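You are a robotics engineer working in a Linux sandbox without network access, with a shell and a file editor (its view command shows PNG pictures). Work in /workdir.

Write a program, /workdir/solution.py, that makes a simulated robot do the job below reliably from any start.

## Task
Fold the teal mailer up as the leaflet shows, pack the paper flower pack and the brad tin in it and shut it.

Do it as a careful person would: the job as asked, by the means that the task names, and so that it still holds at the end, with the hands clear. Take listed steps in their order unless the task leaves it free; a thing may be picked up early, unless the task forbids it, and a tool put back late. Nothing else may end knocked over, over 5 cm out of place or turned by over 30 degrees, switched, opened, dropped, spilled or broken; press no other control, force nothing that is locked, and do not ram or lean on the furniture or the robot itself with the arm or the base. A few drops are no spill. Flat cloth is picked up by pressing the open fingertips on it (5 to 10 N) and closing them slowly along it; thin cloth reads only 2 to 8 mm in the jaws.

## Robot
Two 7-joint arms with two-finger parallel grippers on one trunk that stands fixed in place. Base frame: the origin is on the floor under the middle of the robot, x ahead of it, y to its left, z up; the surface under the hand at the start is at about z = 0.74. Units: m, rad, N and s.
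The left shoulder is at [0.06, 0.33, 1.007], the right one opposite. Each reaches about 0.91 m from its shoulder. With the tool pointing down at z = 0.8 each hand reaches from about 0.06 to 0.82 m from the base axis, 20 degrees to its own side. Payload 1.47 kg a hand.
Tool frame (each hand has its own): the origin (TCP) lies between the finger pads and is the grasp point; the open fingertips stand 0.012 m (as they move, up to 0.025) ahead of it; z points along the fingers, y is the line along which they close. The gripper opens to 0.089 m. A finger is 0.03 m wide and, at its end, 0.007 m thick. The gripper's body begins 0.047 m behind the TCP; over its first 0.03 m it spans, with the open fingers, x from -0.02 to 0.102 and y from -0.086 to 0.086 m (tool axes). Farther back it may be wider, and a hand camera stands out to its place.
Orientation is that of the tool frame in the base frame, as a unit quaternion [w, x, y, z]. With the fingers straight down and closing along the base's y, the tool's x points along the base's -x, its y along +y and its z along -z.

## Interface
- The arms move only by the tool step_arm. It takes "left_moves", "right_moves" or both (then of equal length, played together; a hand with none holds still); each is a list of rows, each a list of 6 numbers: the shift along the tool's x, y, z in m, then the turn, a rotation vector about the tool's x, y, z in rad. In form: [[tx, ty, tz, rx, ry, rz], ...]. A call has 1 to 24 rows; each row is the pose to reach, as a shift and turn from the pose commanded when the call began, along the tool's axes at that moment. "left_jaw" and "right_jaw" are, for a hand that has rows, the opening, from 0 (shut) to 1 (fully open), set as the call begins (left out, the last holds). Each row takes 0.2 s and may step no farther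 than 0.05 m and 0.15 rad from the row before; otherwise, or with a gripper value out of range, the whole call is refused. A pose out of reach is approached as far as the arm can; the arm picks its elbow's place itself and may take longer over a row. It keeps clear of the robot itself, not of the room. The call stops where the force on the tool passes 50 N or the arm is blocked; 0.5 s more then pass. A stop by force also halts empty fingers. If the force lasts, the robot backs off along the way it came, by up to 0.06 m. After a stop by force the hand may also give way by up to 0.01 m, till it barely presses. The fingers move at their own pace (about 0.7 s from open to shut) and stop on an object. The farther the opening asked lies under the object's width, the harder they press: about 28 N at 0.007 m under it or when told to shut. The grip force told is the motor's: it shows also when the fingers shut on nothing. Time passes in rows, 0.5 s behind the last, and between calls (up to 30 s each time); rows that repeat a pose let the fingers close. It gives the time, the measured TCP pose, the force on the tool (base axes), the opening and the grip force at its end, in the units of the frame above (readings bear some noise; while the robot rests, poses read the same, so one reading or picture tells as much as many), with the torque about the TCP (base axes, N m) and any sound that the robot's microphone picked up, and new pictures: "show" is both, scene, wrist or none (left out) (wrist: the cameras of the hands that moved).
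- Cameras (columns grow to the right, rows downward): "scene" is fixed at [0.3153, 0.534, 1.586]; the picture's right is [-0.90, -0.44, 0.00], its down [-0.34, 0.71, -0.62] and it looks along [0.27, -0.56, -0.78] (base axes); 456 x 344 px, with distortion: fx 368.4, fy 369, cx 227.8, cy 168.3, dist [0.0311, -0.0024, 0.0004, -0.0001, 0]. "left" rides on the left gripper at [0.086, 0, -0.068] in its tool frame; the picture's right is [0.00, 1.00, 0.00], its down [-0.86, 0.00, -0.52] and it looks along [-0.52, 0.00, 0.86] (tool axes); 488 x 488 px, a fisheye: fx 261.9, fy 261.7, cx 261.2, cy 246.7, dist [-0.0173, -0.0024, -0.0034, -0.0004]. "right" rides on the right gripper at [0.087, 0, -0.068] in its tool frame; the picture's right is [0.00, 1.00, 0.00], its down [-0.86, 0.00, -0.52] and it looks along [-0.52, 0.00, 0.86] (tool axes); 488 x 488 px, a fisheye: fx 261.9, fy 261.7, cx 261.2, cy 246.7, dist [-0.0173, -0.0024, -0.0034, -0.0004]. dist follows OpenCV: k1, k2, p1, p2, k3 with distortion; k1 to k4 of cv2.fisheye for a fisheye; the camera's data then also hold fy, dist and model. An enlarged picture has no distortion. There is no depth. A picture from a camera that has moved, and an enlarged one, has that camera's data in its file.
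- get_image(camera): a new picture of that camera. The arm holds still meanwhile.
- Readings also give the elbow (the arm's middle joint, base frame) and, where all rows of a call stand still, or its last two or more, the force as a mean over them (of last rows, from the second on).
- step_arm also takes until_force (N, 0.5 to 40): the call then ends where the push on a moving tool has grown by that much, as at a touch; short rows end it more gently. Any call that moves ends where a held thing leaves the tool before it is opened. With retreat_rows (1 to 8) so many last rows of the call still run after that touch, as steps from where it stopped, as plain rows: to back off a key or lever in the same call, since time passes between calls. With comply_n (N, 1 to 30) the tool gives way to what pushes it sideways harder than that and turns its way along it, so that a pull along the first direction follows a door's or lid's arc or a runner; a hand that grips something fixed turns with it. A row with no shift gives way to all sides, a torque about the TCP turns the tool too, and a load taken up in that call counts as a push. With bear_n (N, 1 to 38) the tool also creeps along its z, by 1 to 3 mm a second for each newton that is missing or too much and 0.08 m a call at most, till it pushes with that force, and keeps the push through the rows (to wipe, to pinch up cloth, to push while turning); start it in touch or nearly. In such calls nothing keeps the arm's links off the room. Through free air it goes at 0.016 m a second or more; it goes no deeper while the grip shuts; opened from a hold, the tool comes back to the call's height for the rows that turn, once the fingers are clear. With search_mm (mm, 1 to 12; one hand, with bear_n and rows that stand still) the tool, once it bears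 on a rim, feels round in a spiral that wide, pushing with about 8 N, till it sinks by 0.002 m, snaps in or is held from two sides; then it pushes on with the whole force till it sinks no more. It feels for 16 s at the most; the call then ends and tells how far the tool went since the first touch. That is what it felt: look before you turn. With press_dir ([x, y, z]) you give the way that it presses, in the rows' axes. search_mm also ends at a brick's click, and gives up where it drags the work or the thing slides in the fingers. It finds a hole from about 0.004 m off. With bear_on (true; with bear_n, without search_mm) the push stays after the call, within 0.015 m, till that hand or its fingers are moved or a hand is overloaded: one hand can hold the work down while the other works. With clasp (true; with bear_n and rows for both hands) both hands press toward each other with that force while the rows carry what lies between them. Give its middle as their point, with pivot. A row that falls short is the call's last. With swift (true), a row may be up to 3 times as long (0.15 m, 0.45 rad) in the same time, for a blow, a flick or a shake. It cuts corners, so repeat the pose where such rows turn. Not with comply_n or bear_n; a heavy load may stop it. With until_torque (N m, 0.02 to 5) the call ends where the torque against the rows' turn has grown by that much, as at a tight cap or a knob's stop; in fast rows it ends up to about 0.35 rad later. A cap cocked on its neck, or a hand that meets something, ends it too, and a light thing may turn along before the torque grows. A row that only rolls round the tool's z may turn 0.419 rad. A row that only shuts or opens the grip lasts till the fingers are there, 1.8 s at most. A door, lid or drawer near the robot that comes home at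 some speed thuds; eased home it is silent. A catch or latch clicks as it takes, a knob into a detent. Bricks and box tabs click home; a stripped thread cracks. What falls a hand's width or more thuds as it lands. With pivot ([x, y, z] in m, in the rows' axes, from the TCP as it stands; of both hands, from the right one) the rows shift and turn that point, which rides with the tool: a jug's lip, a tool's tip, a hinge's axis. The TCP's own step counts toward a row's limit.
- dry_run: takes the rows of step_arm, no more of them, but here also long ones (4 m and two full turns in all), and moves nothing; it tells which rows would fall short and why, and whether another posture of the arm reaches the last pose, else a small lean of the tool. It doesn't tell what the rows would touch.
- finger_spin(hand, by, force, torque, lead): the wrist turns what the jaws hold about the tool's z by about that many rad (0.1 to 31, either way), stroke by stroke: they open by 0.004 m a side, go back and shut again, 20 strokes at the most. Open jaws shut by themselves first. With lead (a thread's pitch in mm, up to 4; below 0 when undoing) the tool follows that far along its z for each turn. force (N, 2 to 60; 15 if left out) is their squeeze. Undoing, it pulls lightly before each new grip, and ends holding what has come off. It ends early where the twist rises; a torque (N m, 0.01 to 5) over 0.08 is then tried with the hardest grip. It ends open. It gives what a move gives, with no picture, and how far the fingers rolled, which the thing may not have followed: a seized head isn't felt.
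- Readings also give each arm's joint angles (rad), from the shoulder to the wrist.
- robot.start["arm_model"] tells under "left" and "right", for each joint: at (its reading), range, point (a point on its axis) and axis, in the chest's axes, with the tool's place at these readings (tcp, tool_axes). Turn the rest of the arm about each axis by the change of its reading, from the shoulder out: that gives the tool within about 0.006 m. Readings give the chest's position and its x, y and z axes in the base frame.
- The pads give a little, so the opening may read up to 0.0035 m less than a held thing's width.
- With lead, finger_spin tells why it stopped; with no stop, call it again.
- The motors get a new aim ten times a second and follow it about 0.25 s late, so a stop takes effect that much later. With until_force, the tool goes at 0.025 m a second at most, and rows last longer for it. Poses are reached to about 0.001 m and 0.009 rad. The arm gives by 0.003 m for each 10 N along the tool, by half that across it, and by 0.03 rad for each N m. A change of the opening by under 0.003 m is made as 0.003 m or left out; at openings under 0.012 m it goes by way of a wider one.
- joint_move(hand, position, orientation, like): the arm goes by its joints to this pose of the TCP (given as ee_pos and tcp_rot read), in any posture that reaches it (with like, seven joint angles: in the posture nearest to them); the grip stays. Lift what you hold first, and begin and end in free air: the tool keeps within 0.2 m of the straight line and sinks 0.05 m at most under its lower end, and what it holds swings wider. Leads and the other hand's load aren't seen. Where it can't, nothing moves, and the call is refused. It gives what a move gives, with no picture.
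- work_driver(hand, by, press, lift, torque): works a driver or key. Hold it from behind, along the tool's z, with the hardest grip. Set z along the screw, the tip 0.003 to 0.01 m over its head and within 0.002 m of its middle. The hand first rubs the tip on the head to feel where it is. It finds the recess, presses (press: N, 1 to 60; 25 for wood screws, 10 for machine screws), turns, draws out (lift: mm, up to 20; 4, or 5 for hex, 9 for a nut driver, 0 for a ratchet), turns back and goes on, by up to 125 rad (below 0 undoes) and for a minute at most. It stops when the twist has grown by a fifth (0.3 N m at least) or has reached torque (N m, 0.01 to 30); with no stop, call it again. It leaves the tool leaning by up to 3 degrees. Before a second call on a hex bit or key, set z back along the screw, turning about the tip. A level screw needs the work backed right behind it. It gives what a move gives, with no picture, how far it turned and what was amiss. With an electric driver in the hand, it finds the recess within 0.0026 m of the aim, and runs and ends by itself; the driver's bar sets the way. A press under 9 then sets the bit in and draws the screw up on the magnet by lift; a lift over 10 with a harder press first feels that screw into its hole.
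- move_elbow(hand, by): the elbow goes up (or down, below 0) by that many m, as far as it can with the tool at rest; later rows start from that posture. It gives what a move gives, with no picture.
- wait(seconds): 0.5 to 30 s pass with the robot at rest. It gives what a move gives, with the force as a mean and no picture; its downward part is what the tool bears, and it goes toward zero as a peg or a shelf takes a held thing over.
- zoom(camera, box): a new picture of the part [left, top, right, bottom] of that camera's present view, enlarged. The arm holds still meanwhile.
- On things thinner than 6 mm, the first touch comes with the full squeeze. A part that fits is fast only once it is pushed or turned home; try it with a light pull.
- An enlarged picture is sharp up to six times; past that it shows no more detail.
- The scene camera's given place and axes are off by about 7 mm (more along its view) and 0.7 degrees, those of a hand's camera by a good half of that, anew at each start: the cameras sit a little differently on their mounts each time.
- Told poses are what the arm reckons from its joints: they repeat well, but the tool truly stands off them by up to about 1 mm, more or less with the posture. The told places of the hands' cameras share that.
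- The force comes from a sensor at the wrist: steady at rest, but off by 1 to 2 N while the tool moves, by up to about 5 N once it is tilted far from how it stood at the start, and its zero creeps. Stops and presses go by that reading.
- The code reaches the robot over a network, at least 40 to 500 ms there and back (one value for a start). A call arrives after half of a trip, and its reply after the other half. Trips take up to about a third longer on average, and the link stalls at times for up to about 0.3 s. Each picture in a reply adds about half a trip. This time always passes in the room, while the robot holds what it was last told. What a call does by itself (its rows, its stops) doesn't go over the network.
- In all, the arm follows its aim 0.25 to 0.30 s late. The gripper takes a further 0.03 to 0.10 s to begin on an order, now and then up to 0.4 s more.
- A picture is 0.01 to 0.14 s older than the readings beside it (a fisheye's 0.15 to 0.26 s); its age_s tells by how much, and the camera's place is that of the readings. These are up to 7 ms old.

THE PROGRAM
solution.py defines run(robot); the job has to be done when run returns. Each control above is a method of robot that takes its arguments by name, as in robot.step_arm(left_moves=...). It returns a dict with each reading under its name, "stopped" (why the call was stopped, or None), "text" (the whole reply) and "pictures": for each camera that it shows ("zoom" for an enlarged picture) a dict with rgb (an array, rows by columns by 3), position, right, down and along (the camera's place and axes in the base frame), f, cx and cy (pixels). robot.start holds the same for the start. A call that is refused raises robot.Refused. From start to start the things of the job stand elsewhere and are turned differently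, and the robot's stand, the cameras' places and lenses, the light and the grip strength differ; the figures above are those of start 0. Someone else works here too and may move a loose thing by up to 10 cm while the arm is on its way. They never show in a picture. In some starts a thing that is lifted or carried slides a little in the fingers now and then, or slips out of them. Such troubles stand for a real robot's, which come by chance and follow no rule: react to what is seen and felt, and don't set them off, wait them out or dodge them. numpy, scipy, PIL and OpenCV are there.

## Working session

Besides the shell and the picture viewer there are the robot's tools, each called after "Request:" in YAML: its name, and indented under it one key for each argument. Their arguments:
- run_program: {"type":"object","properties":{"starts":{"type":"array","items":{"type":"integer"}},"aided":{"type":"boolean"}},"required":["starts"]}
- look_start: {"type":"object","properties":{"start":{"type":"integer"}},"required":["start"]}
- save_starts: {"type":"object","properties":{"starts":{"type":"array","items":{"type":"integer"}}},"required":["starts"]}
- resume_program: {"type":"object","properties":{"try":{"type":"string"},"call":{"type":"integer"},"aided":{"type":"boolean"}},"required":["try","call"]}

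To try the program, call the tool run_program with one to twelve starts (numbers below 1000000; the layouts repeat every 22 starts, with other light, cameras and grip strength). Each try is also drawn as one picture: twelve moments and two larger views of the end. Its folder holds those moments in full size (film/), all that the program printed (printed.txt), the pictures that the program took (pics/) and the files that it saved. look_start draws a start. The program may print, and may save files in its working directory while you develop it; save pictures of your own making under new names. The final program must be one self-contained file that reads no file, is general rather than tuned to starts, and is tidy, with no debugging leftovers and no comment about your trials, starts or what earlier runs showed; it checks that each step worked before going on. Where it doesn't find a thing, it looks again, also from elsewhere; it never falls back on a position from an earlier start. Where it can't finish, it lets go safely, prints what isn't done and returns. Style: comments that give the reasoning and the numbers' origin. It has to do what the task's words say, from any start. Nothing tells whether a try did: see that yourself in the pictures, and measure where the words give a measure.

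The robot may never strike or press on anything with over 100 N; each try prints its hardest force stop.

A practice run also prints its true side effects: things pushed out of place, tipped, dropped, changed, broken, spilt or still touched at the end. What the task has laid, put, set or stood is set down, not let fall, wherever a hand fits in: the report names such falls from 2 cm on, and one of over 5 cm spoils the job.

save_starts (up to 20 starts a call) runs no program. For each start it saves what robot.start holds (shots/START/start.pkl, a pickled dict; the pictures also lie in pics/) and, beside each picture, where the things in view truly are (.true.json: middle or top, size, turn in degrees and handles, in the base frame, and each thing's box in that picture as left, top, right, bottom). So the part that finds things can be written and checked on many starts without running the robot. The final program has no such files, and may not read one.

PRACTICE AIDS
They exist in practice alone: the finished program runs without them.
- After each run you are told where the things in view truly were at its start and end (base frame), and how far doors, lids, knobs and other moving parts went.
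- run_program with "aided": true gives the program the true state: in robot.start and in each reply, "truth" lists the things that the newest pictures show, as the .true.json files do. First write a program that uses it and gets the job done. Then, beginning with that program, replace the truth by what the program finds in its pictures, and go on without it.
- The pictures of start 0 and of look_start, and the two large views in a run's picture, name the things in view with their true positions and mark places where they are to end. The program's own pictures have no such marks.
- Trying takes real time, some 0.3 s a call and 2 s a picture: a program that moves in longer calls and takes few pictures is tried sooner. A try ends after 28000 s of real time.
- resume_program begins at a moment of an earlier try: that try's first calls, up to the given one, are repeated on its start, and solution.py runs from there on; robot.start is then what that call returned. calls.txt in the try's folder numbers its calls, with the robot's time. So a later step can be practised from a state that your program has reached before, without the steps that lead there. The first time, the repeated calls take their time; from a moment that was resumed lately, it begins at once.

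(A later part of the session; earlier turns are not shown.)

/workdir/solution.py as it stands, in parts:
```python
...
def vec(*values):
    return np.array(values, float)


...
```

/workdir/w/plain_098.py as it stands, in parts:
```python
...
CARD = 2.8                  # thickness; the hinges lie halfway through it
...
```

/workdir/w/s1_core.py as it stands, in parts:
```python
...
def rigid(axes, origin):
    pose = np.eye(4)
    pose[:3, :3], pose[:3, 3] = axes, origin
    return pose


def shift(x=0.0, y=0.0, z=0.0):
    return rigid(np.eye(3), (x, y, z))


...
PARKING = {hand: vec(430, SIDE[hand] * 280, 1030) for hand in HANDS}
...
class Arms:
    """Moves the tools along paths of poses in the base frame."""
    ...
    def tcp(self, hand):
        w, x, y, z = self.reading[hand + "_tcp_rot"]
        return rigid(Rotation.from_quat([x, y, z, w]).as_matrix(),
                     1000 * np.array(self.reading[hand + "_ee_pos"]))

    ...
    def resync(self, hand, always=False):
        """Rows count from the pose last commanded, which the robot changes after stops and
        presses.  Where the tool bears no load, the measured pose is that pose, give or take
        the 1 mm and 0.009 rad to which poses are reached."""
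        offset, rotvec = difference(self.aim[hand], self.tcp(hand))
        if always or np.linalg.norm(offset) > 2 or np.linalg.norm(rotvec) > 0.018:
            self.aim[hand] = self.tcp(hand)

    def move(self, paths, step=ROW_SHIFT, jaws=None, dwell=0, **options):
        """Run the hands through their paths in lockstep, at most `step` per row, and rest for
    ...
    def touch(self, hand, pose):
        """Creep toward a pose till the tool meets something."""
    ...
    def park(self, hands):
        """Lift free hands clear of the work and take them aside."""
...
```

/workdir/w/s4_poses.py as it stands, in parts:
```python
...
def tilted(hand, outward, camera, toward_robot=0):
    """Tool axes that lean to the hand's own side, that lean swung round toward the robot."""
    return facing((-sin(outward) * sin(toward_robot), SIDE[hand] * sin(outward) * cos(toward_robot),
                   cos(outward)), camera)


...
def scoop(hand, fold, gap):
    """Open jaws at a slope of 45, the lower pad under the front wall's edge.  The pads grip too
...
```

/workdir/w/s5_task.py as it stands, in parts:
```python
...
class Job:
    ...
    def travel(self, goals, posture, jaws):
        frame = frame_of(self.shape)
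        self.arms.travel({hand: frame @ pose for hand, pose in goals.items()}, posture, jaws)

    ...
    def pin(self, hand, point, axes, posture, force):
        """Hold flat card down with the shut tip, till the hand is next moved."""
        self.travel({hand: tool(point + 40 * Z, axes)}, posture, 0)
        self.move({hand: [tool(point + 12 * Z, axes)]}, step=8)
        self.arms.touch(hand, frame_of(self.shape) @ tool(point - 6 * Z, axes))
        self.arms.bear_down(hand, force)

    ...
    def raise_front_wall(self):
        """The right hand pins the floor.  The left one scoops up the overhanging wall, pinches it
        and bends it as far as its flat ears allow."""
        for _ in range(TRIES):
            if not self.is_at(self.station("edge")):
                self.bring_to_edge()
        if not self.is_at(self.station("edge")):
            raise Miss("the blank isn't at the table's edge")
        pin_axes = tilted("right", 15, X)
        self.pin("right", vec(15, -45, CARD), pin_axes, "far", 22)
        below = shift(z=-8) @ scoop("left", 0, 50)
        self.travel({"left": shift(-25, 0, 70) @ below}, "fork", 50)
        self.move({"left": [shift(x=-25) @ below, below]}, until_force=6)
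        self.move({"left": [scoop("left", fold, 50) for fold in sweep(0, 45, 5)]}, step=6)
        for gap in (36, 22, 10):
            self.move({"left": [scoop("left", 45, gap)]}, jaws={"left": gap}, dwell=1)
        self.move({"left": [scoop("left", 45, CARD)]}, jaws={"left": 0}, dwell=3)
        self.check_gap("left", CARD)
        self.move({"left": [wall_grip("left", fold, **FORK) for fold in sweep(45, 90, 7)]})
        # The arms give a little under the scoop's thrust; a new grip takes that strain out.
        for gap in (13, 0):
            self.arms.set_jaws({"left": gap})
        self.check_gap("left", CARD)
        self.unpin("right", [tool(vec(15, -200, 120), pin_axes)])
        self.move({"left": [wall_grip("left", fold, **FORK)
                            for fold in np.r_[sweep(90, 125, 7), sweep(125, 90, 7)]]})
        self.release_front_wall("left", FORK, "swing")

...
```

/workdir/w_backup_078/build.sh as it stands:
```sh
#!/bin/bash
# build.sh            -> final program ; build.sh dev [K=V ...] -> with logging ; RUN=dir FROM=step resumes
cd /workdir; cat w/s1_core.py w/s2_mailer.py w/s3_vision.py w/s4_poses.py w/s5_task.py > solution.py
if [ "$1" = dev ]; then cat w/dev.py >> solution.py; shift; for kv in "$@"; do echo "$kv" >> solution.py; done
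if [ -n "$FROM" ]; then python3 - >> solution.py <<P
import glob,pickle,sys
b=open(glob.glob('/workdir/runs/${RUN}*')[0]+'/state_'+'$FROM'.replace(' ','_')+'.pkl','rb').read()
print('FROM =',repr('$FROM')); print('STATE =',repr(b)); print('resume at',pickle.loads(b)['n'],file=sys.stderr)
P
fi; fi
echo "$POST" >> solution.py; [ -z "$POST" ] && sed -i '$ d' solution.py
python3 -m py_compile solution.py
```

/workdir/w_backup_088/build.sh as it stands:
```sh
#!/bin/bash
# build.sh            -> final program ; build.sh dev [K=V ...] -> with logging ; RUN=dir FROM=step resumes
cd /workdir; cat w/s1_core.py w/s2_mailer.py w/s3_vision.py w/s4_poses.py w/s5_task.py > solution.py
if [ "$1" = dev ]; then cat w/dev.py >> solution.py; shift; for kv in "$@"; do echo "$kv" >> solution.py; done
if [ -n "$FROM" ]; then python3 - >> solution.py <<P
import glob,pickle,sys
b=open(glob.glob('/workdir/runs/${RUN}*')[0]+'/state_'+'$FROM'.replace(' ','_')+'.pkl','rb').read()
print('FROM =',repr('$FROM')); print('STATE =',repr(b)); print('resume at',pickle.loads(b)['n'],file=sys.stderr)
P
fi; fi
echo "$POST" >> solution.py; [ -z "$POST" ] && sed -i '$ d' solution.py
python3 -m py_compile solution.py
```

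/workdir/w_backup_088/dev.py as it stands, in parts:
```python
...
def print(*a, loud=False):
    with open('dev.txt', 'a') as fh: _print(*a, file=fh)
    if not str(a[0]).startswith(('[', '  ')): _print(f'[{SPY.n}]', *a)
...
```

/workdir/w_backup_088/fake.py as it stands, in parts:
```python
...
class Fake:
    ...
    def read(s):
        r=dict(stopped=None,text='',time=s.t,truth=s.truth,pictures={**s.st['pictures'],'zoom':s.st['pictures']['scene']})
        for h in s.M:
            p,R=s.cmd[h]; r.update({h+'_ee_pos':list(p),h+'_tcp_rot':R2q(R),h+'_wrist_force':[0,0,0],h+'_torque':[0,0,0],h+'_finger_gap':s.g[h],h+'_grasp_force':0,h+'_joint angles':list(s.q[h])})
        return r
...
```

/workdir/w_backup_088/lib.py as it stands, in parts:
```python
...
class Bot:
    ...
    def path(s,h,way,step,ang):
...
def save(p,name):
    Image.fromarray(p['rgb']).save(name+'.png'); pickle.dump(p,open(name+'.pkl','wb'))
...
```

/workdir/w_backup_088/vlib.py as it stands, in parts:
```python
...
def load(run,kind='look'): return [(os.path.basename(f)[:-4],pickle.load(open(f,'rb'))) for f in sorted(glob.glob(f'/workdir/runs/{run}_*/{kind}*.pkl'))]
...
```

```bash
cd /workdir && cat w/s1_core.py > solution.py && cat >> solution.py <<'E'


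def run(robot):
    np.set_printoptions(precision=1, suppress=True)
    a = Arms(robot)
    home = a.aim['left'].copy(); hand = 'right'; spot = a.aim[hand].copy()
    out = {True: [], False: []}
    for k in range(48):
        bear = k % 2 == 0; where = 'setup'
        try:
            a.move({hand: [shift(z=15) @ spot], 'left': [home]}, step=15, dwell=1); a.resync(hand); a.resync('left')
            a.move({hand: [shift(z=6) @ spot]}, step=8)
            a.touch(hand, shift(z=-6) @ spot)
            where = 'steps'
            for _ in range(3 if bear else 4):
                missing = 22 - a.reading[hand + "_wrist_force"][2]
                a.move({hand: [shift(z=-0.3 * missing) @ a.aim[hand]]}, step=2, dwell=1)
            if bear:
                where = 'bear'
                a.move({hand: [a.aim[hand]]}, dwell=4, bear_n=22, bear_on=True, press_dir=(-a.aim[hand][2, :3]).tolist())
                a.resync(hand)
            where = 'park'
            a.park(['left'])
            out[bear].append(round(a.reading['right_wrist_force'][2]))
        except Miss as m:
            out[bear].append(where + ':' + str(m)[:60])
    print('bear_on', out[True]); print('position', out[False])
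    a.move({hand: [shift(z=40) @ spot]}, step=15)
E
```

```text
(no output)
```

Request:
resume_program:
  try: "099_start7015"
  call: 59

```text
start 7015: the program ran to its end; ended at 817 s after 385 calls; force stops 0; side effects: none; picture: runs/104_start7015/film.png
truly, at the start (base frame, m): teal mailer middle [0.613, 0.073, 0.741], turned -68.0 degrees; paper flower pack middle [0.646, 0.316, 0.749], turned -109.0 degrees; teal mailer inside top [0.617, 0.074, 0.743], turned -68.0 degrees; brad tin middle [0.66, -0.322, 0.749], turned -154.0 degrees; teal mailer left inner wall middle [0.544, 0.245, 0.741], turned to 0.0 degrees (shut 90.0, open 0.0); teal mailer left wall top middle [0.557, 0.215, 0.741], turned to 0.0 degrees (shut 90.0, open 0.0); teal mailer left outer wall middle [0.569, 0.183, 0.741], turned to -0.0 degrees (shut 90.0, open 0.0); teal mailer right front ear middle [0.577, -0.059, 0.741], turned to -0.0 degrees (shut 90.0, open 0.0); teal mailer left front ear middle [0.496, 0.143, 0.741], turned to -0.0 degrees (shut 90.0, open 0.0); teal mailer left back ear middle [0.65, 0.204, 0.741], turned to 0.0 degrees (shut 90.0, open 0.0); teal mailer front wall middle [0.536, 0.042, 0.741], turned to 0.0 degrees (shut 90.0, open 0.0); teal mailer right outer wall middle [0.658, -0.038, 0.741], turned to -0.0 degrees (shut 90.0, open 0.0); teal mailer right wall top middle [0.67, -0.069, 0.741], turned to 0.0 degrees (shut 90.0, open 0.0); teal mailer right inner wall middle [0.682, -0.1, 0.741], turned to 0.0 degrees (shut 90.0, open 0.0); teal mailer left lid wing middle [0.731, 0.227, 0.741], turned to 0.0 degrees (shut 90.0, open 0.0); teal mailer back wall middle [0.692, 0.104, 0.741], turned to -0.0 degrees (shut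 90.0, open 0.0)
truly, at the end (base frame, m): teal mailer middle [0.526, 0.018, 0.742], turned -88.0 degrees; paper flower pack middle [0.646, 0.316, 0.749], turned -109.0 degrees; teal mailer inside top [0.53, 0.018, 0.743], turned -88.0 degrees; brad tin middle [0.66, -0.322, 0.749], turned -154.0 degrees; teal mailer right outer wall middle [0.53, -0.101, 0.742], turned to 0.0 degrees (shut 90.0, open 0.0); teal mailer right front ear middle [0.447, -0.094, 0.742], turned to 0.0 degrees (shut 90.0, open 0.0); teal mailer right wall top middle [0.531, -0.135, 0.742], turned to -0.0 degrees (shut 90.0, open 0.0); teal mailer front wall middle [0.442, 0.015, 0.742], turned to 0.1 degrees (shut 90.0, open 0.0); teal mailer right back ear middle [0.612, -0.088, 0.742], turned to 0.1 degrees (shut 90.0, open 0.0); teal mailer right inner wall middle [0.532, -0.168, 0.742], turned to -0.0 degrees (shut 90.0, open 0.0); teal mailer back wall middle [0.61, 0.021, 0.741], turned to 0.0 degrees (shut 90.0, open 0.0); teal mailer right lid wing middle [0.696, -0.076, 0.742], turned to 0.0 degrees (shut 90.0, open 0.0); teal mailer left outer wall middle [0.522, 0.137, 0.742], turned to 0.0 degrees (shut 90.0, open 0.0); teal mailer left front ear middle [0.439, 0.123, 0.742], turned to -0.0 degrees (shut 90.0, open 0.0); teal mailer lid middle [0.692, 0.023, 0.742], turned to 0.0 degrees (shut 90.0, open 0.0); teal mailer left back ear middle [0.605, 0.129, 0.742], turned to 0.3 degrees (shut 90.0, open 0.0)
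truly, parts that move: teal mailer left inner wall turns from 90 (shut) to 0 (open) degrees: 0 at the start, 0 to 0 on the way, -0 at the end; teal mailer left wall top turns from 90 (shut) to 0 (open) degrees: 0 at the start, 0 to 0 on the way, 0 at the end; teal mailer left outer wall turns from 90 (shut) to 0 (open) degrees: -0 at the start, -0 to 0.2 on the way, 0 at the end; teal mailer right front ear turns from 90 (shut) to 0 (open) degrees: -0 at the start, -0 to 0.1 on the way, 0 at the end; teal mailer left front ear turns from 90 (shut) to 0 (open) degrees: -0 at the start, -0 to -0 on the way, -0 at the end; teal mailer left back ear turns from 90 (shut) to 0 (open) degrees: 0 at the start, 0 to 0.4 on the way, 0.3 at the end; teal mailer front wall turns from 90 (shut) to 0 (open) degrees: 0 at the start, -0.1 to 0.1 on the way, 0.1 at the end; teal mailer right outer wall turns from 90 (shut) to 0 (open) degrees: -0 at the start, -0 to 0.1 on the way, 0 at the end
bear_on [21, 22, 21, 22, 22, 20, 22, 22, 22, 22, 23, 23, 23, 22, 21, 22, 22, 22, 23, 22, 23, 21, 22, 23]
position [21, 18, 20, 19, 20, 21, 20, 20, 20, 20, 20, 20, 21, 20, 22, 21, 20, 21, 20, 21, 21, 20, 21, 21]
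```

```bash
cd /workdir && cat w/s1_core.py > solution.py && cat >> solution.py <<'E'


def run(robot):
    np.set_printoptions(precision=2, suppress=True)
    a = Arms(robot)
    def show(tag):
        r = a.reading
        print(tag, r['time'], a.tcp('right')[:3, 3], np.array(r['right_wrist_force']), 'L', a.tcp('left')[:3, 3], np.array(r['right_finger_gap'])*1000, r['right_grasp_force'], [l[:70] for l in a.reading['text'].splitlines() if not l.startswith(('left_', 'right_', 'chest', 'time')) and 'joints allow' not in l])
    show('start')
    home = a.aim['left'].copy()
    try:
        a.move({'left': [home, rigid(home[:3, :3], PARKING['left'])]}, step=20); show('park slow')
    except Miss as m:
        show('miss')
E
```

```text
(no output)
```

Request:
resume_program:
  try: "099_start7015"
  call: 63

```text
start 7015: the program ran to its end; ended at 116 s after 1 calls; force stops 0; side effects: mailer is still touched; picture: runs/105_start7015/film.png
truly, at the start (base frame, m): teal mailer middle [0.613, 0.073, 0.741], turned -68.0 degrees; paper flower pack middle [0.646, 0.316, 0.749], turned -109.0 degrees; teal mailer inside top [0.617, 0.074, 0.743], turned -68.0 degrees; brad tin middle [0.66, -0.322, 0.749], turned -154.0 degrees; teal mailer left inner wall middle [0.544, 0.245, 0.741], turned to 0.0 degrees (shut 90.0, open 0.0); teal mailer left wall top middle [0.557, 0.215, 0.741], turned to 0.0 degrees (shut 90.0, open 0.0); teal mailer left outer wall middle [0.569, 0.183, 0.741], turned to -0.0 degrees (shut 90.0, open 0.0); teal mailer right front ear middle [0.577, -0.059, 0.741], turned to -0.0 degrees (shut 90.0, open 0.0); teal mailer left front ear middle [0.496, 0.143, 0.741], turned to -0.0 degrees (shut 90.0, open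 0.0); teal mailer left back ear middle [0.65, 0.204, 0.741], turned to 0.0 degrees (shut 90.0, open 0.0); teal mailer front wall middle [0.536, 0.042, 0.741], turned to 0.0 degrees (shut 90.0, open 0.0); teal mailer right outer wall middle [0.658, -0.038, 0.741], turned to -0.0 degrees (shut 90.0, open 0.0); teal mailer right wall top middle [0.67, -0.069, 0.741], turned to 0.0 degrees (shut 90.0, open 0.0); teal mailer right inner wall middle [0.682, -0.1, 0.741], turned to 0.0 degrees (shut 90.0, open 0.0); teal mailer left lid wing middle [0.731, 0.227, 0.741], turned to 0.0 degrees (shut 90.0, open 0.0); teal mailer back wall middle [0.692, 0.104, 0.741], turned to -0.0 degrees (shut 90.0, open 0.0)
truly, at the end (base frame, m): teal mailer middle [0.501, -0.001, 0.741], turned -88.0 degrees; paper flower pack middle [0.646, 0.316, 0.749], turned -109.0 degrees; teal mailer inside top [0.505, -0.001, 0.743], turned -88.0 degrees; brad tin middle [0.66, -0.322, 0.749], turned -154.0 degrees; teal mailer right outer wall middle [0.504, -0.12, 0.741], turned to 0.0 degrees (shut 90.0, open 0.0); teal mailer back wall middle [0.585, 0.001, 0.741], turned to 0.0 degrees (shut 90.0, open 0.0); teal mailer right back ear middle [0.587, -0.107, 0.741], turned to 0.0 degrees (shut 90.0, open 0.0); teal mailer right wall top middle [0.505, -0.154, 0.742], turned to -0.0 degrees (shut 90.0, open 0.0); teal mailer front wall middle [0.418, -0.003, 0.741], turned to -0.0 degrees (shut 90.0, open 0.0); teal mailer right front ear middle [0.422, -0.112, 0.741], turned to 0.0 degrees (shut 90.0, open 0.0); teal mailer right inner wall middle [0.506, -0.187, 0.742], turned to -0.0 degrees (shut 90.0, open 0.0); teal mailer right lid wing middle [0.671, -0.096, 0.742], turned to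 0.0 degrees (shut 90.0, open 0.0); teal mailer lid middle [0.668, 0.004, 0.742], turned to -0.0 degrees (shut 90.0, open 0.0); teal mailer left outer wall middle [0.498, 0.118, 0.742], turned to 0.1 degrees (shut 90.0, open 0.0); teal mailer left back ear middle [0.581, 0.11, 0.742], turned to 0.3 degrees (shut 90.0, open 0.0); teal mailer left front ear middle [0.416, 0.105, 0.742], turned to 0.0 degrees (shut 90.0, open 0.0)
truly, parts that move: teal mailer left inner wall turns from 90 (shut) to 0 (open) degrees: 0 at the start, 0 to 0 on the way, 0 at the end; teal mailer left wall top turns from 90 (shut) to 0 (open) degrees: 0 at the start, 0 to 0 on the way, 0 at the end; teal mailer left outer wall turns from 90 (shut) to 0 (open) degrees: -0 at the start, -0 to 0.1 on the way, 0.1 at the end; teal mailer right front ear turns from 90 (shut) to 0 (open) degrees: -0 at the start, -0 to -0 on the way, 0 at the end; teal mailer left front ear turns from 90 (shut) to 0 (open) degrees: -0 at the start, -0 to -0 on the way, 0 at the end; teal mailer left back ear turns from 90 (shut) to 0 (open) degrees: 0 at the start, 0 to 0.3 on the way, 0.3 at the end; teal mailer front wall turns from 90 (shut) to 0 (open) degrees: 0 at the start, -0.1 to 0 on the way, -0 at the end; teal mailer right outer wall turns from 90 (shut) to 0 (open) degrees: -0 at the start, -0 to -0 on the way, 0 at the end
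start 112.2 [516.  -51.3 766.2] [-7.4 -4.6 22.2] L [509.2 221.9 942. ] 0.0 22.9 []
park slow 115.4 [516.2 -51.2 766.2] [-6.9 -4.4 22.2] L [ 431.   280.6 1030. ] 0.0 22.3 []
```

```bash
cd /workdir && cp w/plain_098.py solution.py && python3 - <<'E'
import glob,json,os
import numpy as np
from PIL import Image,ImageDraw
rows=[]
for d in ('runs/099_start7013','runs/098_start7004'):
    js=sorted(glob.glob(d+'/pics/*.json'))
    sel=[]
    for j in js:
        c=json.load(open(j)); p=c['position']; n=int(os.path.basename(j)[:3])
        if n>400 and c['along'][2]<-0.6 and abs(p[1])>0.2 and not (abs(abs(p[1])-0.26)<0.05 and p[2]>1.0): sel.append((j,p))
    print(d,[(os.path.basename(j)[:-5],np.round(p,2).tolist()) for j,p in sel])
    rows.append(sel)
W=244
n=max(len(r) for r in rows)
cols=min(n,8)
cells=[]
for r in rows:
    for j,p in r:
        im=Image.open(j[:-5]+'.png').convert('RGB').resize((W,W)); ImageDraw.Draw(im).text((3,3),j.split('/')[1][-4:]+' '+os.path.basename(j)[:-5],fill=(255,0,0)); cells.append(im)
    while len(cells)%cols: cells.append(Image.new('RGB',(W,W)))
out=Image.new('RGB',(W*cols,W*(len(cells)//cols)))
for k,c in enumerate(cells): out.paste(c,(W*(k%cols),W*(k//cols)))
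out.save('w/retry_098_099.png')
E
```

```text
runs/099_start7013 [('443_left', [0.56, 0.22, 0.93]), ('445_left', [0.56, 0.22, 0.87]), ('472_left', [0.64, 0.24, 0.93]), ('474_left', [0.65, 0.24, 0.86]), ('507_right', [0.56, -0.38, 0.93]), ('510_right', [0.56, -0.38, 0.87])]
runs/098_start7004 [('442_left', [0.56, 0.26, 0.93]), ('444_left', [0.56, 0.26, 0.87]), ('478_right', [0.55, -0.22, 0.93]), ('480_right', [0.55, -0.22, 0.87]), ('554_right', [0.55, -0.22, 0.93]), ('556_right', [0.55, -0.22, 0.87])]
```

View /workdir/w/retry_098_099.png

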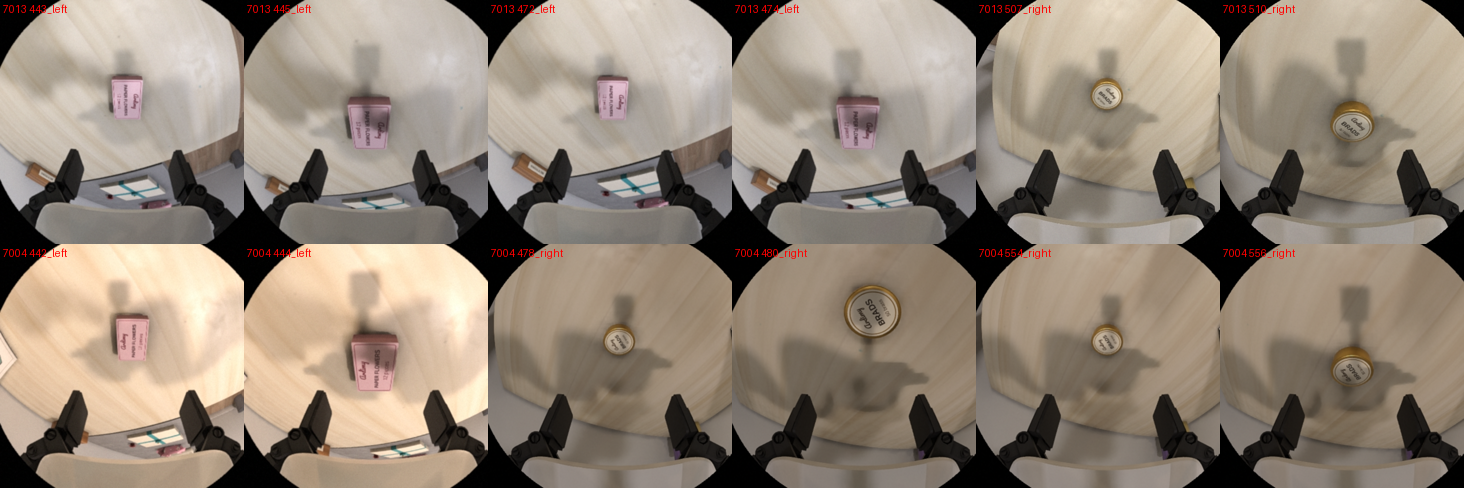

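```bash
cd /workdir && cp -r w/s5_task.py w/s5_task_098.bak && python3 - <<'E'
p='w/s5_task.py'
s=open(p).read()
old='''        pin_axes = tilted("right", 15, X)
        self.pin("right", vec(15, -45, CARD), pin_axes, "far", 22)
        below = shift(z=-8) @ scoop("left", 0, 50)
        self.travel({"left": shift(-25, 0, 70) @ below}, "fork", 50)
        self.move({"left": [shift(x=-25) @ below, below]}, until_force=6)
'''
new='''        # The arms share a trunk, so the left one makes its fast moves before the right one presses.
        below = shift(z=-8) @ scoop("left", 0, 50)
        self.travel({"left": shift(-25, 0, 70) @ below}, "fork", 50)
        pin_axes = tilted("right", 15, X)
        self.pin("right", vec(15, -45, CARD), pin_axes, "far", 22)
        self.move({"left": [shift(x=-25) @ below, below]}, until_force=6)
'''
assert s.count(old)==1
open(p,'w').write(s.replace(old,new))
E
w/build.sh && diff solution.py w/plain_098.py; awk 'length>100' solution.py | head; cp solution.py w/plain_106.py
grep -n "def scoop" -A22 w/s4_poses.py; grep -n "FORK" w/s4_poses.py
```

```text
1453,1455d1452
<         # The arms share a trunk, so the left one makes its fast moves before the right one presses.
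<         below = shift(z=-8) @ scoop("left", 0, 50)
<         self.travel({"left": shift(-25, 0, 70) @ below}, "fork", 50)
1457a1455,1456
>         below = shift(z=-8) @ scoop("left", 0, 50)
>         self.travel({"left": shift(-25, 0, 70) @ below}, "fork", 50)
82:def scoop(hand, fold, gap):
83-    """Open jaws at a slope of 45, the lower pad under the front wall's edge.  The pads grip too
84-    well for the edge to slide on them, so one point of the pad follows the edge's arc."""
85-    slope = wall_grip(hand, 45, **FORK)[:3, :3]
86-    edge = vec(-FLOOR_U - WALL * cos(fold), SIDE[hand] * FORK["v"], CARD / 2 + WALL * sin(fold))
87-    lower = -np.sign(slope[2, 1])
88-    return tool(edge, slope, tip_offset(gap) + (0, lower * (gap - CARD) / 2, PINCH_HEIGHT - WALL))
89-
90-
91-def ear_pose(hand, u, v, z=30, toward_robot=0):
92-    """The shut tip's upper corner, low enough to pass under the leaning back wall."""
93-    return tool(vec(u, SIDE[hand] * v, z), tilted(hand, 55, Z, toward_robot), (13, 0, -3))
94-
95-
96-def ear_push(hand, end, fold):
97-    """The tip behind the back (end 1) or front (-1) ear, 38 from its hinge.  The back wall
98-    gives way outward by up to 19 late in the fold; the tip follows it, clear of the wing."""
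99-    hinge_u, swing = FLOOR_U, 0
100-    if end > 0:
101-        hinge_u += 1.5 + 19 * np.clip((fold - 100) / 80, 0, 1)
102-        swing = 25 * np.clip((fold - 70) / 70, 0, 1)
103-    return ear_pose(hand, end * (hinge_u - 38 * sin(fold) + 6 * cos(fold)),
104-                    WALL_V + 38 * cos(fold) + 6 * sin(fold), toward_robot=swing)
77:FORK = {"slant": 0, "v": 55, "camera": 1}
85:    slope = wall_grip(hand, 45, **FORK)[:3, :3]
86:    edge = vec(-FLOOR_U - WALL * cos(fold), SIDE[hand] * FORK["v"], CARD / 2 + WALL * sin(fold))
```

Request:
run_program:
  starts: [8001,8002,8003,8004,8005,8006,8007,8008,8009,8010,8011]

```text
start 8001: the program ran to its end; ended at 959 s after 515 calls; force stops 0; side effects: none; picture: runs/106_start8001/film.png
truly, at the start (base frame, m): teal mailer middle [0.581, -0.195, 0.741], turned -89.0 degrees; paper flower pack middle [0.658, 0.215, 0.749], turned -37.0 degrees; teal mailer inside top [0.585, -0.195, 0.743], turned -89.0 degrees; brad tin middle [0.657, -0.461, 0.749], turned 10.0 degrees; teal mailer right wall top middle [0.584, -0.348, 0.741], turned to 0.0 degrees (shut 90.0, open 0.0); teal mailer right inner wall middle [0.585, -0.381, 0.741], turned to 0.0 degrees (shut 90.0, open 0.0); teal mailer right outer wall middle [0.584, -0.314, 0.741], turned to -0.0 degrees (shut 90.0, open 0.0); teal mailer right front ear middle [0.501, -0.305, 0.741], turned to -0.0 degrees (shut 90.0, open 0.0); teal mailer right back ear middle [0.666, -0.302, 0.741], turned to 0.0 degrees (shut 90.0, open 0.0); teal mailer left inner wall middle [0.577, -0.009, 0.741], turned to 0.0 degrees (shut 90.0, open 0.0); teal mailer front wall middle [0.497, -0.197, 0.741], turned to 0.0 degrees (shut 90.0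, open 0.0); teal mailer left front ear middle [0.496, -0.088, 0.741], turned to -0.0 degrees (shut 90.0, open 0.0); teal mailer left wall top middle [0.578, -0.042, 0.741], turned to 0.0 degrees (shut 90.0, open 0.0); teal mailer back wall middle [0.665, -0.193, 0.741], turned to -0.0 degrees (shut 90.0, open 0.0); teal mailer left outer wall middle [0.578, -0.076, 0.741], turned to -0.0 degrees (shut 90.0, open 0.0); teal mailer right lid wing middle [0.75, -0.291, 0.741], turned to 0.0 degrees (shut 90.0, open 0.0)
truly, at the end (base frame, m): teal mailer left wall top middle [0.504, 0.087, 0.803], turned to 89.1 degrees (shut 90.0, open 0.0); teal mailer right wall top middle [0.508, -0.084, 0.803], turned to 90.2 degrees (shut 90.0, open 0.0); teal mailer left outer wall middle [0.504, 0.09, 0.772], turned to 89.5 degrees (shut 90.0, open 0.0); teal mailer left lid wing middle [0.504, 0.079, 0.78], turned to 88.9 degrees (shut 90.0, open 0.0); teal mailer right outer wall middle [0.508, -0.087, 0.772], turned to 89.5 degrees (shut 90.0, open 0.0); teal mailer right lid wing middle [0.508, -0.076, 0.78], turned to 88.9 degrees (shut 90.0, open 0.0); teal mailer left inner wall middle [0.504, 0.083, 0.773], turned to 90.2 degrees (shut 90.0, open 0.0); teal mailer right inner wall middle [0.508, -0.08, 0.773], turned to 89.1 degrees (shut 90.0, open 0.0); teal mailer lid middle [0.506, 0.002, 0.802], turned to 89.3 degrees (shut 90.0, open 0.0); teal mailer back wall middle [0.559, 0.003, 0.772], turned to 91.3 degrees (shut 90.0, open 0.0); teal mailer tuck flap middle [0.455, 0.0, 0.775], turned to 90.3 degrees (shut 90.0, open 0.0); teal mailer front wall middle [0.452, 0.0, 0.772], turned to 89.1 degrees (shut 90.0, open 0.0)
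truly, parts that move: teal mailer right wall top turns from 90 (shut) to 0 (open) degrees: 0 at the start, 0 to 99 on the way, 90.2 at the end; teal mailer right inner wall turns from 90 (shut) to 0 (open) degrees: 0 at the start, 0 to 109.2 on the way, 89.1 at the end; teal mailer right outer wall turns from 90 (shut) to 0 (open) degrees: -0 at the start, -0 to 90.4 on the way, 89.5 at the end; teal mailer right front ear turns from 90 (shut) to 0 (open) degrees: -0 at the start, -0 to 172 on the way, 89.5 at the end; teal mailer right back ear turns from 90 (shut) to 0 (open) degrees: 0 at the start, 0 to 172 on the way, 89.5 at the end; teal mailer left inner wall turns from 90 (shut) to 0 (open) degrees: 0 at the start, 0 to 110.3 on the way, 90.2 at the end; teal mailer front wall turns from 90 (shut) to 0 (open) degrees: 0 at the start, -0.4 to 94.7 on the way, 89.1 at the end; teal mailer left front ear turns from 90 (shut) to 0 (open) degrees: -0 at the start, -0 to 172 on the way, 89.5 at the end

start 8002: the program ran to its end; ended at 905 s after 512 calls; force stops 0; side effects: none; picture: runs/106_start8002/film.png
truly, at the start (base frame, m): teal mailer middle [0.554, -0.067, 0.741], turned -101.0 degrees; paper flower pack middle [0.607, 0.25, 0.749], turned -109.0 degrees; teal mailer inside top [0.558, -0.068, 0.743], turned -101.0 degrees; brad tin middle [0.677, -0.317, 0.749], turned -123.0 degrees; teal mailer left front ear middle [0.493, 0.055, 0.741], turned to -0.0 degrees (shut 90.0, open 0.0); teal mailer left inner wall middle [0.588, 0.116, 0.741], turned to 0.0 degrees (shut 90.0, open 0.0); teal mailer left wall top middle [0.582, 0.083, 0.741], turned to 0.0 degrees (shut 90.0, open 0.0); teal mailer left outer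 wall middle [0.576, 0.05, 0.741], turned to -0.0 degrees (shut 90.0, open 0.0); teal mailer front wall middle [0.471, -0.052, 0.741], turned to 0.0 degrees (shut 90.0, open 0.0); teal mailer right front ear middle [0.452, -0.159, 0.741], turned to -0.0 degrees (shut 90.0, open 0.0); teal mailer left back ear middle [0.655, 0.024, 0.741], turned to 0.0 degrees (shut 90.0, open 0.0); teal mailer right wall top middle [0.525, -0.218, 0.741], turned to 0.0 degrees (shut 90.0, open 0.0); teal mailer right outer wall middle [0.532, -0.184, 0.741], turned to -0.0 degrees (shut 90.0, open 0.0); teal mailer right inner wall middle [0.519, -0.25, 0.741], turned to 0.0 degrees (shut 90.0, open 0.0); teal mailer right back ear middle [0.615, -0.189, 0.741], turned to 0.0 degrees (shut 90.0, open 0.0); teal mailer back wall middle [0.636, -0.083, 0.741], turned to -0.0 degrees (shut 90.0, open 0.0)
truly, at the end (base frame, m): teal mailer left wall top middle [0.503, 0.087, 0.803], turned to 88.3 degrees (shut 90.0, open 0.0); teal mailer right wall top middle [0.508, -0.084, 0.803], turned to 88.9 degrees (shut 90.0, open 0.0); teal mailer left outer wall middle [0.502, 0.09, 0.772], turned to 89.5 degrees (shut 90.0, open 0.0); teal mailer left lid wing middle [0.503, 0.079, 0.779], turned to 88.9 degrees (shut 90.0, open 0.0); teal mailer right outer wall middle [0.508, -0.087, 0.772], turned to 89.5 degrees (shut 90.0, open 0.0); teal mailer right lid wing middle [0.508, -0.076, 0.779], turned to 88.9 degrees (shut 90.0, open 0.0); teal mailer left inner wall middle [0.503, 0.083, 0.773], turned to 91.0 degrees (shut 90.0, open 0.0); teal mailer right inner wall middle [0.507, -0.08, 0.773], turned to 90.4 degrees (shut 90.0, open 0.0); teal mailer lid middle [0.505, 0.002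, 0.802], turned to 89.8 degrees (shut 90.0, open 0.0); teal mailer back wall middle [0.558, 0.003, 0.772], turned to 91.3 degrees (shut 90.0, open 0.0); teal mailer tuck flap middle [0.454, 0.0, 0.774], turned to 89.8 degrees (shut 90.0, open 0.0); teal mailer front wall middle [0.451, 0.0, 0.772], turned to 89.1 degrees (shut 90.0, open 0.0)
truly, parts that move: teal mailer left front ear turns from 90 (shut) to 0 (open) degrees: -0 at the start, -0 to 172 on the way, 89.5 at the end; teal mailer left inner wall turns from 90 (shut) to 0 (open) degrees: 0 at the start, 0 to 109.7 on the way, 91 at the end; teal mailer left wall top turns from 90 (shut) to 0 (open) degrees: 0 at the start, 0 to 99.2 on the way, 88.3 at the end; teal mailer left outer wall turns from 90 (shut) to 0 (open) degrees: -0 at the start, -1.4 to 90.4 on the way, 89.5 at the end; teal mailer front wall turns from 90 (shut) to 0 (open) degrees: 0 at the start, -0.1 to 96 on the way, 89.1 at the end; teal mailer right front ear turns from 90 (shut) to 0 (open) degrees: -0 at the start, -0 to 172 on the way, 89.5 at the end; teal mailer left back ear turns from 90 (shut) to 0 (open) degrees: 0 at the start, -0.3 to 172 on the way, 89.5 at the end; teal mailer right wall top turns from 90 (shut) to 0 (open) degrees: 0 at the start, 0 to 99.2 on the way, 88.9 at the end

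start 8003: the program ran to its end; ended at 981 s after 556 calls; force stops 0; side effects: none; picture: runs/106_start8003/film.png
truly, at the start (base frame, m): teal mailer middle [0.565, -0.209, 0.741], turned -72.0 degrees; paper flower pack middle [0.541, 0.163, 0.749], turned 57.0 degrees; teal mailer inside top [0.568, -0.208, 0.743], turned -72.0 degrees; brad tin middle [0.546, -0.395, 0.749], turned -18.0 degrees; teal mailer left inner wall middle [0.508, -0.032, 0.741], turned to 0.0 degrees (shut 90.0, open 0.0); teal mailer left wall top middle [0.518, -0.063, 0.741], turned to 0.0 degrees (shut 90.0, open 0.0); teal mailer left outer wall middle [0.528, -0.096, 0.741], turned to -0.0 degrees (shut 90.0, open 0.0); teal mailer left front ear middle [0.453, -0.131, 0.741], turned to -0.0 degrees (shut 90.0, open 0.0); teal mailer right front ear middle [0.519, -0.337, 0.741], turned to -0.0 degrees (shut 90.0, open 0.0); teal mailer left back ear middle [0.61, -0.08, 0.741], turned to 0.0 degrees (shut 90.0, open 0.0); teal mailer front wall middle [0.485, -0.234, 0.741], turned to 0.0 degrees (shut 90.0, open 0.0); teal mailer right outer wall middle [0.601, -0.322, 0.741], turned to -0.0 degrees (shut 90.0, open 0.0); teal mailer right wall top middle [0.611, -0.354, 0.741], turned to 0.0 degrees (shut 90.0, open 0.0); teal mailer right inner wall middle [0.621, -0.386, 0.741], turned to 0.0 degrees (shut 90.0, open 0.0); teal mailer left lid wing middle [0.693, -0.063, 0.741], turned to 0.0 degrees (shut 90.0, open 0.0); teal mailer back wall middle [0.645, -0.183, 0.741], turned to -0.0 degrees (shut 90.0, open 0.0)
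truly, at the end (base frame, m): teal mailer left wall top middle [0.491, 0.089, 0.803], turned to 90.2 degrees (shut 90.0, open 0.0); teal mailer right wall top middle [0.491, -0.082, 0.803], turned to 89.1 degrees (shut 90.0, open 0.0); teal mailer left outer wall middle [0.491, 0.092, 0.772], turned to 89.5 degrees (shut 90.0, open 0.0); teal mailer left lid wing middle [0.491, 0.081, 0.779], turned to 88.9 degrees (shut 90.0, open 0.0); teal mailer right outer wall middle [0.491, -0.085, 0.772], turned to 89.5 degrees (shut 90.0, open 0.0); teal mailer left inner wall middle [0.491, 0.085, 0.773], turned to 89.1 degrees (shut 90.0, open 0.0); teal mailer right lid wing middle [0.491, -0.074, 0.779], turned to 88.9 degrees (shut 90.0, open 0.0); teal mailer right inner wall middle [0.491, -0.078, 0.773], turned to 90.3 degrees (shut 90.0, open 0.0); teal mailer lid middle [0.491, 0.004, 0.801], turned to 89.9 degrees (shut 90.0, open 0.0); teal mailer back wall middle [0.543, 0.004, 0.772], turned to 91.3 degrees (shut 90.0, open 0.0); teal mailer front wall middle [0.437, 0.004, 0.772], turned to 89.1 degrees (shut 90.0, open 0.0)
truly, parts that move: teal mailer left inner wall turns from 90 (shut) to 0 (open) degrees: 0 at the start, 0 to 108.6 on the way, 89.1 at the end; teal mailer left wall top turns from 90 (shut) to 0 (open) degrees: 0 at the start, 0 to 99.2 on the way, 90.2 at the end; teal mailer left outer wall turns from 90 (shut) to 0 (open) degrees: -0 at the start, -1.3 to 90.4 on the way, 89.5 at the end; teal mailer left front ear turns from 90 (shut) to 0 (open) degrees: -0 at the start, -0 to 172 on the way, 89.5 at the end; teal mailer right front ear turns from 90 (shut) to 0 (open) degrees: -0 at the start, -0 to 172 on the way, 89.5 at the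 end; teal mailer left back ear turns from 90 (shut) to 0 (open) degrees: 0 at the start, -0.4 to 172 on the way, 89.5 at the end; teal mailer front wall turns from 90 (shut) to 0 (open) degrees: 0 at the start, 0 to 91.7 on the way, 89.1 at the end; teal mailer right outer wall turns from 90 (shut) to 0 (open) degrees: -0 at the start, -0 to 90.4 on the way, 89.5 at the end
brad tin packed: the right jaws hold 38.0 mm instead of 49

start 8004: the program ran to its end; ended at 956 s after 513 calls; force stops 0; side effects: none; picture: runs/106_start8004/film.png
truly, at the start (base frame, m): teal mailer middle [0.517, 0.052, 0.741], turned -97.0 degrees; paper flower pack middle [0.622, 0.329, 0.749], turned -96.0 degrees; teal mailer inside top [0.521, 0.052, 0.743], turned -97.0 degrees; brad tin middle [0.558, -0.287, 0.749], turned -112.0 degrees; teal mailer right front ear middle [0.422, -0.046, 0.741], turned to -0.0 degrees (shut 90.0, open 0.0); teal mailer right inner wall middle [0.495, -0.133, 0.741], turned to 0.0 degrees (shut 90.0, open 0.0); teal mailer right wall top middle [0.499, -0.1, 0.741], turned to 0.0 degrees (shut 90.0, open 0.0); teal mailer right outer wall middle [0.503, -0.066, 0.741], turned to -0.0 degrees (shut 90.0, open 0.0); teal mailer front wall middle [0.434, 0.062, 0.741], turned to 0.0 degrees (shut 90.0, open 0.0); teal mailer right back ear middle [0.586, -0.066, 0.741], turned to 0.0 degrees (shut 90.0, open 0.0); teal mailer back wall middle [0.601, 0.042, 0.741], turned to -0.0 degrees (shut 90.0, open 0.0); teal mailer left front ear middle [0.449, 0.17, 0.741], turned to -0.0 degrees (shut 90.0, open 0.0); teal mailer right lid wing middle [0.671, -0.067, 0.741], turned to 0.0 degrees (shut 90.0, open 0.0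)
truly, at the end (base frame, m): teal mailer right wall top middle [0.492, -0.087, 0.803], turned to 88.0 degrees (shut 90.0, open 0.0); teal mailer left wall top middle [0.492, 0.083, 0.802], turned to 92.3 degrees (shut 90.0, open 0.0); teal mailer right outer wall middle [0.493, -0.09, 0.772], turned to 89.5 degrees (shut 90.0, open 0.0); teal mailer right lid wing middle [0.493, -0.079, 0.779], turned to 88.9 degrees (shut 90.0, open 0.0); teal mailer left outer wall middle [0.491, 0.087, 0.772], turned to 89.6 degrees (shut 90.0, open 0.0); teal mailer right inner wall middle [0.492, -0.083, 0.773], turned to 91.4 degrees (shut 90.0, open 0.0); teal mailer left lid wing middle [0.492, 0.076, 0.779], turned to 88.9 degrees (shut 90.0, open 0.0); teal mailer left inner wall middle [0.492, 0.08, 0.772], turned to 87.1 degrees (shut 90.0, open 0.0); teal mailer lid middle [0.492, -0.002, 0.801], turned to 89.9 degrees (shut 90.0, open 0.0); teal mailer back wall middle [0.545, -0.002, 0.772], turned to 91.3 degrees (shut 90.0, open 0.0); teal mailer front wall middle [0.438, -0.002, 0.772], turned to 89.1 degrees (shut 90.0, open 0.0)
truly, parts that move: teal mailer right front ear turns from 90 (shut) to 0 (open) degrees: -0 at the start, -0 to 172 on the way, 89.5 at the end; teal mailer right inner wall turns from 90 (shut) to 0 (open) degrees: 0 at the start, 0 to 109.9 on the way, 91.4 at the end; teal mailer right wall top turns from 90 (shut) to 0 (open) degrees: 0 at the start, 0 to 98.8 on the way, 88 at the end; teal mailer right outer wall turns from 90 (shut) to 0 (open) degrees: -0 at the start, -0 to 90.4 on the way, 89.5 at the end; teal mailer front wall turns from 90 (shut) to 0 (open) degrees: 0 at the start, 0 to 91.1 on the way, 89.1 at the end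; teal mailer right back ear turns from 90 (shut) to 0 (open) degrees: 0 at the start, 0 to 172 on the way, 89.5 at the end; teal mailer back wall turns from 90 (shut) to 0 (open) degrees: -0 at the start, -0.1 to 136.3 on the way, 91.3 at the end; teal mailer left front ear turns from 90 (shut) to 0 (open) degrees: -0 at the start, -0 to 172 on the way, 89.5 at the end

start 8005: the program ran to its end; ended at 898 s after 496 calls; force stops 0; side effects: none; picture: runs/106_start8005/film.png
truly, at the start (base frame, m): teal mailer middle [0.613, 0.073, 0.741], turned -68.0 degrees; paper flower pack middle [0.646, 0.316, 0.749], turned -109.0 degrees; teal mailer inside top [0.617, 0.074, 0.743], turned -68.0 degrees; brad tin middle [0.66, -0.322, 0.749], turned -154.0 degrees; teal mailer left inner wall middle [0.544, 0.245, 0.741], turned to 0.0 degrees (shut 90.0, open 0.0); teal mailer left wall top middle [0.557, 0.215, 0.741], turned to 0.0 degrees (shut 90.0, open 0.0); teal mailer left outer wall middle [0.569, 0.183, 0.741], turned to -0.0 degrees (shut 90.0, open 0.0); teal mailer left back ear middle [0.65, 0.204, 0.741], turned to 0.0 degrees (shut 90.0, open 0.0); teal mailer left front ear middle [0.496, 0.143, 0.741], turned to -0.0 degrees (shut 90.0, open 0.0); teal mailer left lid wing middle [0.731, 0.227, 0.741], turned to 0.0 degrees (shut 90.0, open 0.0); teal mailer right front ear middle [0.577, -0.059, 0.741], turned to -0.0 degrees (shut 90.0, open 0.0); teal mailer back wall middle [0.692, 0.104, 0.741], turned to -0.0 degrees (shut 90.0, open 0.0); teal mailer front wall middle [0.536, 0.042, 0.741], turned to 0.0 degrees (shut 90.0, open 0.0); teal mailer lid middle [0.768, 0.134, 0.741], turned to -0.0 degrees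 (shut 90.0, open 0.0); teal mailer right outer wall middle [0.658, -0.038, 0.741], turned to -0.0 degrees (shut 90.0, open 0.0); teal mailer right wall top middle [0.67, -0.069, 0.741], turned to 0.0 degrees (shut 90.0, open 0.0)
truly, at the end (base frame, m): teal mailer left wall top middle [0.507, 0.087, 0.802], turned to 90.5 degrees (shut 90.0, open 0.0); teal mailer right wall top middle [0.506, -0.083, 0.803], turned to 88.6 degrees (shut 90.0, open 0.0); teal mailer left outer wall middle [0.507, 0.091, 0.772], turned to 89.5 degrees (shut 90.0, open 0.0); teal mailer right outer wall middle [0.506, -0.087, 0.772], turned to 89.5 degrees (shut 90.0, open 0.0); teal mailer left lid wing middle [0.507, 0.079, 0.779], turned to 88.9 degrees (shut 90.0, open 0.0); teal mailer right lid wing middle [0.507, -0.075, 0.779], turned to 89.0 degrees (shut 90.0, open 0.0); teal mailer left inner wall middle [0.507, 0.083, 0.772], turned to 88.8 degrees (shut 90.0, open 0.0); teal mailer right inner wall middle [0.506, -0.079, 0.773], turned to 90.7 degrees (shut 90.0, open 0.0); teal mailer lid middle [0.507, 0.002, 0.801], turned to 90.1 degrees (shut 90.0, open 0.0); teal mailer back wall middle [0.559, 0.002, 0.772], turned to 91.3 degrees (shut 90.0, open 0.0); teal mailer front wall middle [0.452, 0.002, 0.772], turned to 89.1 degrees (shut 90.0, open 0.0)
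truly, parts that move: teal mailer left inner wall turns from 90 (shut) to 0 (open) degrees: 0 at the start, 0 to 99.5 on the way, 88.8 at the end; teal mailer left wall top turns from 90 (shut) to 0 (open) degrees: 0 at the start, 0 to 99.2 on the way, 90.5 at the end; teal mailer left outer wall turns from 90 (shut) to 0 (open) degrees: -0 at the start, -1.5 to 90.4 on the way, 89.5 at the end; teal mailer left back ear turns from 90 (shut) to 0 (open) degrees: 0 at the start, -0.4 to 172 on the way, 89.5 at the end; teal mailer left front ear turns from 90 (shut) to 0 (open) degrees: -0 at the start, -0.1 to 172 on the way, 89.5 at the end; teal mailer left lid wing turns from 90 (shut) to 0 (open) degrees: 0 at the start, -0.1 to 91.1 on the way, 88.9 at the end; teal mailer right front ear turns from 90 (shut) to 0 (open) degrees: -0 at the start, -0 to 172 on the way, 89.5 at the end; teal mailer back wall turns from 90 (shut) to 0 (open) degrees: -0 at the start, -1.1 to 136.9 on the way, 91.3 at the end

start 8006: the program ran to its end; ended at 935 s after 529 calls; force stops 0; side effects: none; picture: runs/106_start8006/film.png
truly, at the start (base frame, m): teal mailer middle [0.488, -0.071, 0.741], turned -91.0 degrees; paper flower pack middle [0.5, 0.263, 0.749], turned 114.0 degrees; teal mailer inside top [0.492, -0.071, 0.743], turned -91.0 degrees; brad tin middle [0.573, -0.391, 0.749], turned -13.0 degrees; teal mailer left front ear middle [0.407, 0.039, 0.741], turned to -0.0 degrees (shut 90.0, open 0.0); teal mailer right front ear middle [0.403, -0.178, 0.741], turned to -0.0 degrees (shut 90.0, open 0.0); teal mailer right inner wall middle [0.484, -0.257, 0.741], turned to 0.0 degrees (shut 90.0, open 0.0); teal mailer right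 wall top middle [0.484, -0.224, 0.741], turned to 0.0 degrees (shut 90.0, open 0.0); teal mailer right outer wall middle [0.485, -0.19, 0.741], turned to -0.0 degrees (shut 90.0, open 0.0); teal mailer left wall top middle [0.491, 0.082, 0.741], turned to 0.0 degrees (shut 90.0, open 0.0); teal mailer left outer wall middle [0.49, 0.048, 0.741], turned to -0.0 degrees (shut 90.0, open 0.0); teal mailer left inner wall middle [0.492, 0.115, 0.741], turned to 0.0 degrees (shut 90.0, open 0.0); teal mailer front wall middle [0.404, -0.069, 0.741], turned to 0.0 degrees (shut 90.0, open 0.0); teal mailer right back ear middle [0.568, -0.181, 0.741], turned to 0.0 degrees (shut 90.0, open 0.0); teal mailer left back ear middle [0.573, 0.036, 0.741], turned to 0.0 degrees (shut 90.0, open 0.0); teal mailer back wall middle [0.572, -0.073, 0.741], turned to -0.0 degrees (shut 90.0, open 0.0)
truly, at the end (base frame, m): teal mailer left wall top middle [0.49, 0.087, 0.803], turned to 85.9 degrees (shut 90.0, open 0.0); teal mailer right wall top middle [0.491, -0.084, 0.803], turned to 87.8 degrees (shut 90.0, open 0.0); teal mailer left outer wall middle [0.49, 0.09, 0.772], turned to 89.6 degrees (shut 90.0, open 0.0); teal mailer right outer wall middle [0.491, -0.087, 0.772], turned to 89.5 degrees (shut 90.0, open 0.0); teal mailer left lid wing middle [0.491, 0.079, 0.779], turned to 88.9 degrees (shut 90.0, open 0.0); teal mailer right lid wing middle [0.491, -0.076, 0.779], turned to 88.9 degrees (shut 90.0, open 0.0); teal mailer left inner wall middle [0.49, 0.083, 0.773], turned to 93.5 degrees (shut 90.0, open 0.0); teal mailer right inner wall middle [0.491, -0.08, 0.773], turned to 91.5 degrees (shut 90.0, open 0.0); teal mailer lid middle [0.491, 0.002, 0.801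], turned to 89.9 degrees (shut 90.0, open 0.0); teal mailer back wall middle [0.544, 0.002, 0.772], turned to 91.3 degrees (shut 90.0, open 0.0); teal mailer front wall middle [0.437, 0.001, 0.772], turned to 89.1 degrees (shut 90.0, open 0.0); mailer leaflet middle [0.883, -0.026, 0.873], turned -91.0 degrees
truly, parts that move: teal mailer left front ear turns from 90 (shut) to 0 (open) degrees: -0 at the start, -0 to 172 on the way, 89.5 at the end; teal mailer right front ear turns from 90 (shut) to 0 (open) degrees: -0 at the start, -0 to 172 on the way, 89.5 at the end; teal mailer right inner wall turns from 90 (shut) to 0 (open) degrees: 0 at the start, 0 to 109.8 on the way, 91.5 at the end; teal mailer right wall top turns from 90 (shut) to 0 (open) degrees: 0 at the start, 0 to 98.9 on the way, 87.8 at the end; teal mailer right outer wall turns from 90 (shut) to 0 (open) degrees: -0 at the start, -0 to 90.4 on the way, 89.5 at the end; teal mailer left wall top turns from 90 (shut) to 0 (open) degrees: 0 at the start, 0 to 99 on the way, 85.9 at the end; teal mailer left outer wall turns from 90 (shut) to 0 (open) degrees: -0 at the start, -1.4 to 90.4 on the way, 89.6 at the end; teal mailer left inner wall turns from 90 (shut) to 0 (open) degrees: 0 at the start, 0 to 109.3 on the way, 93.5 at the end

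start 8007: the program ran to its end; ended at 962 s after 528 calls; force stops 0; side effects: none; picture: runs/106_start8007/film.png
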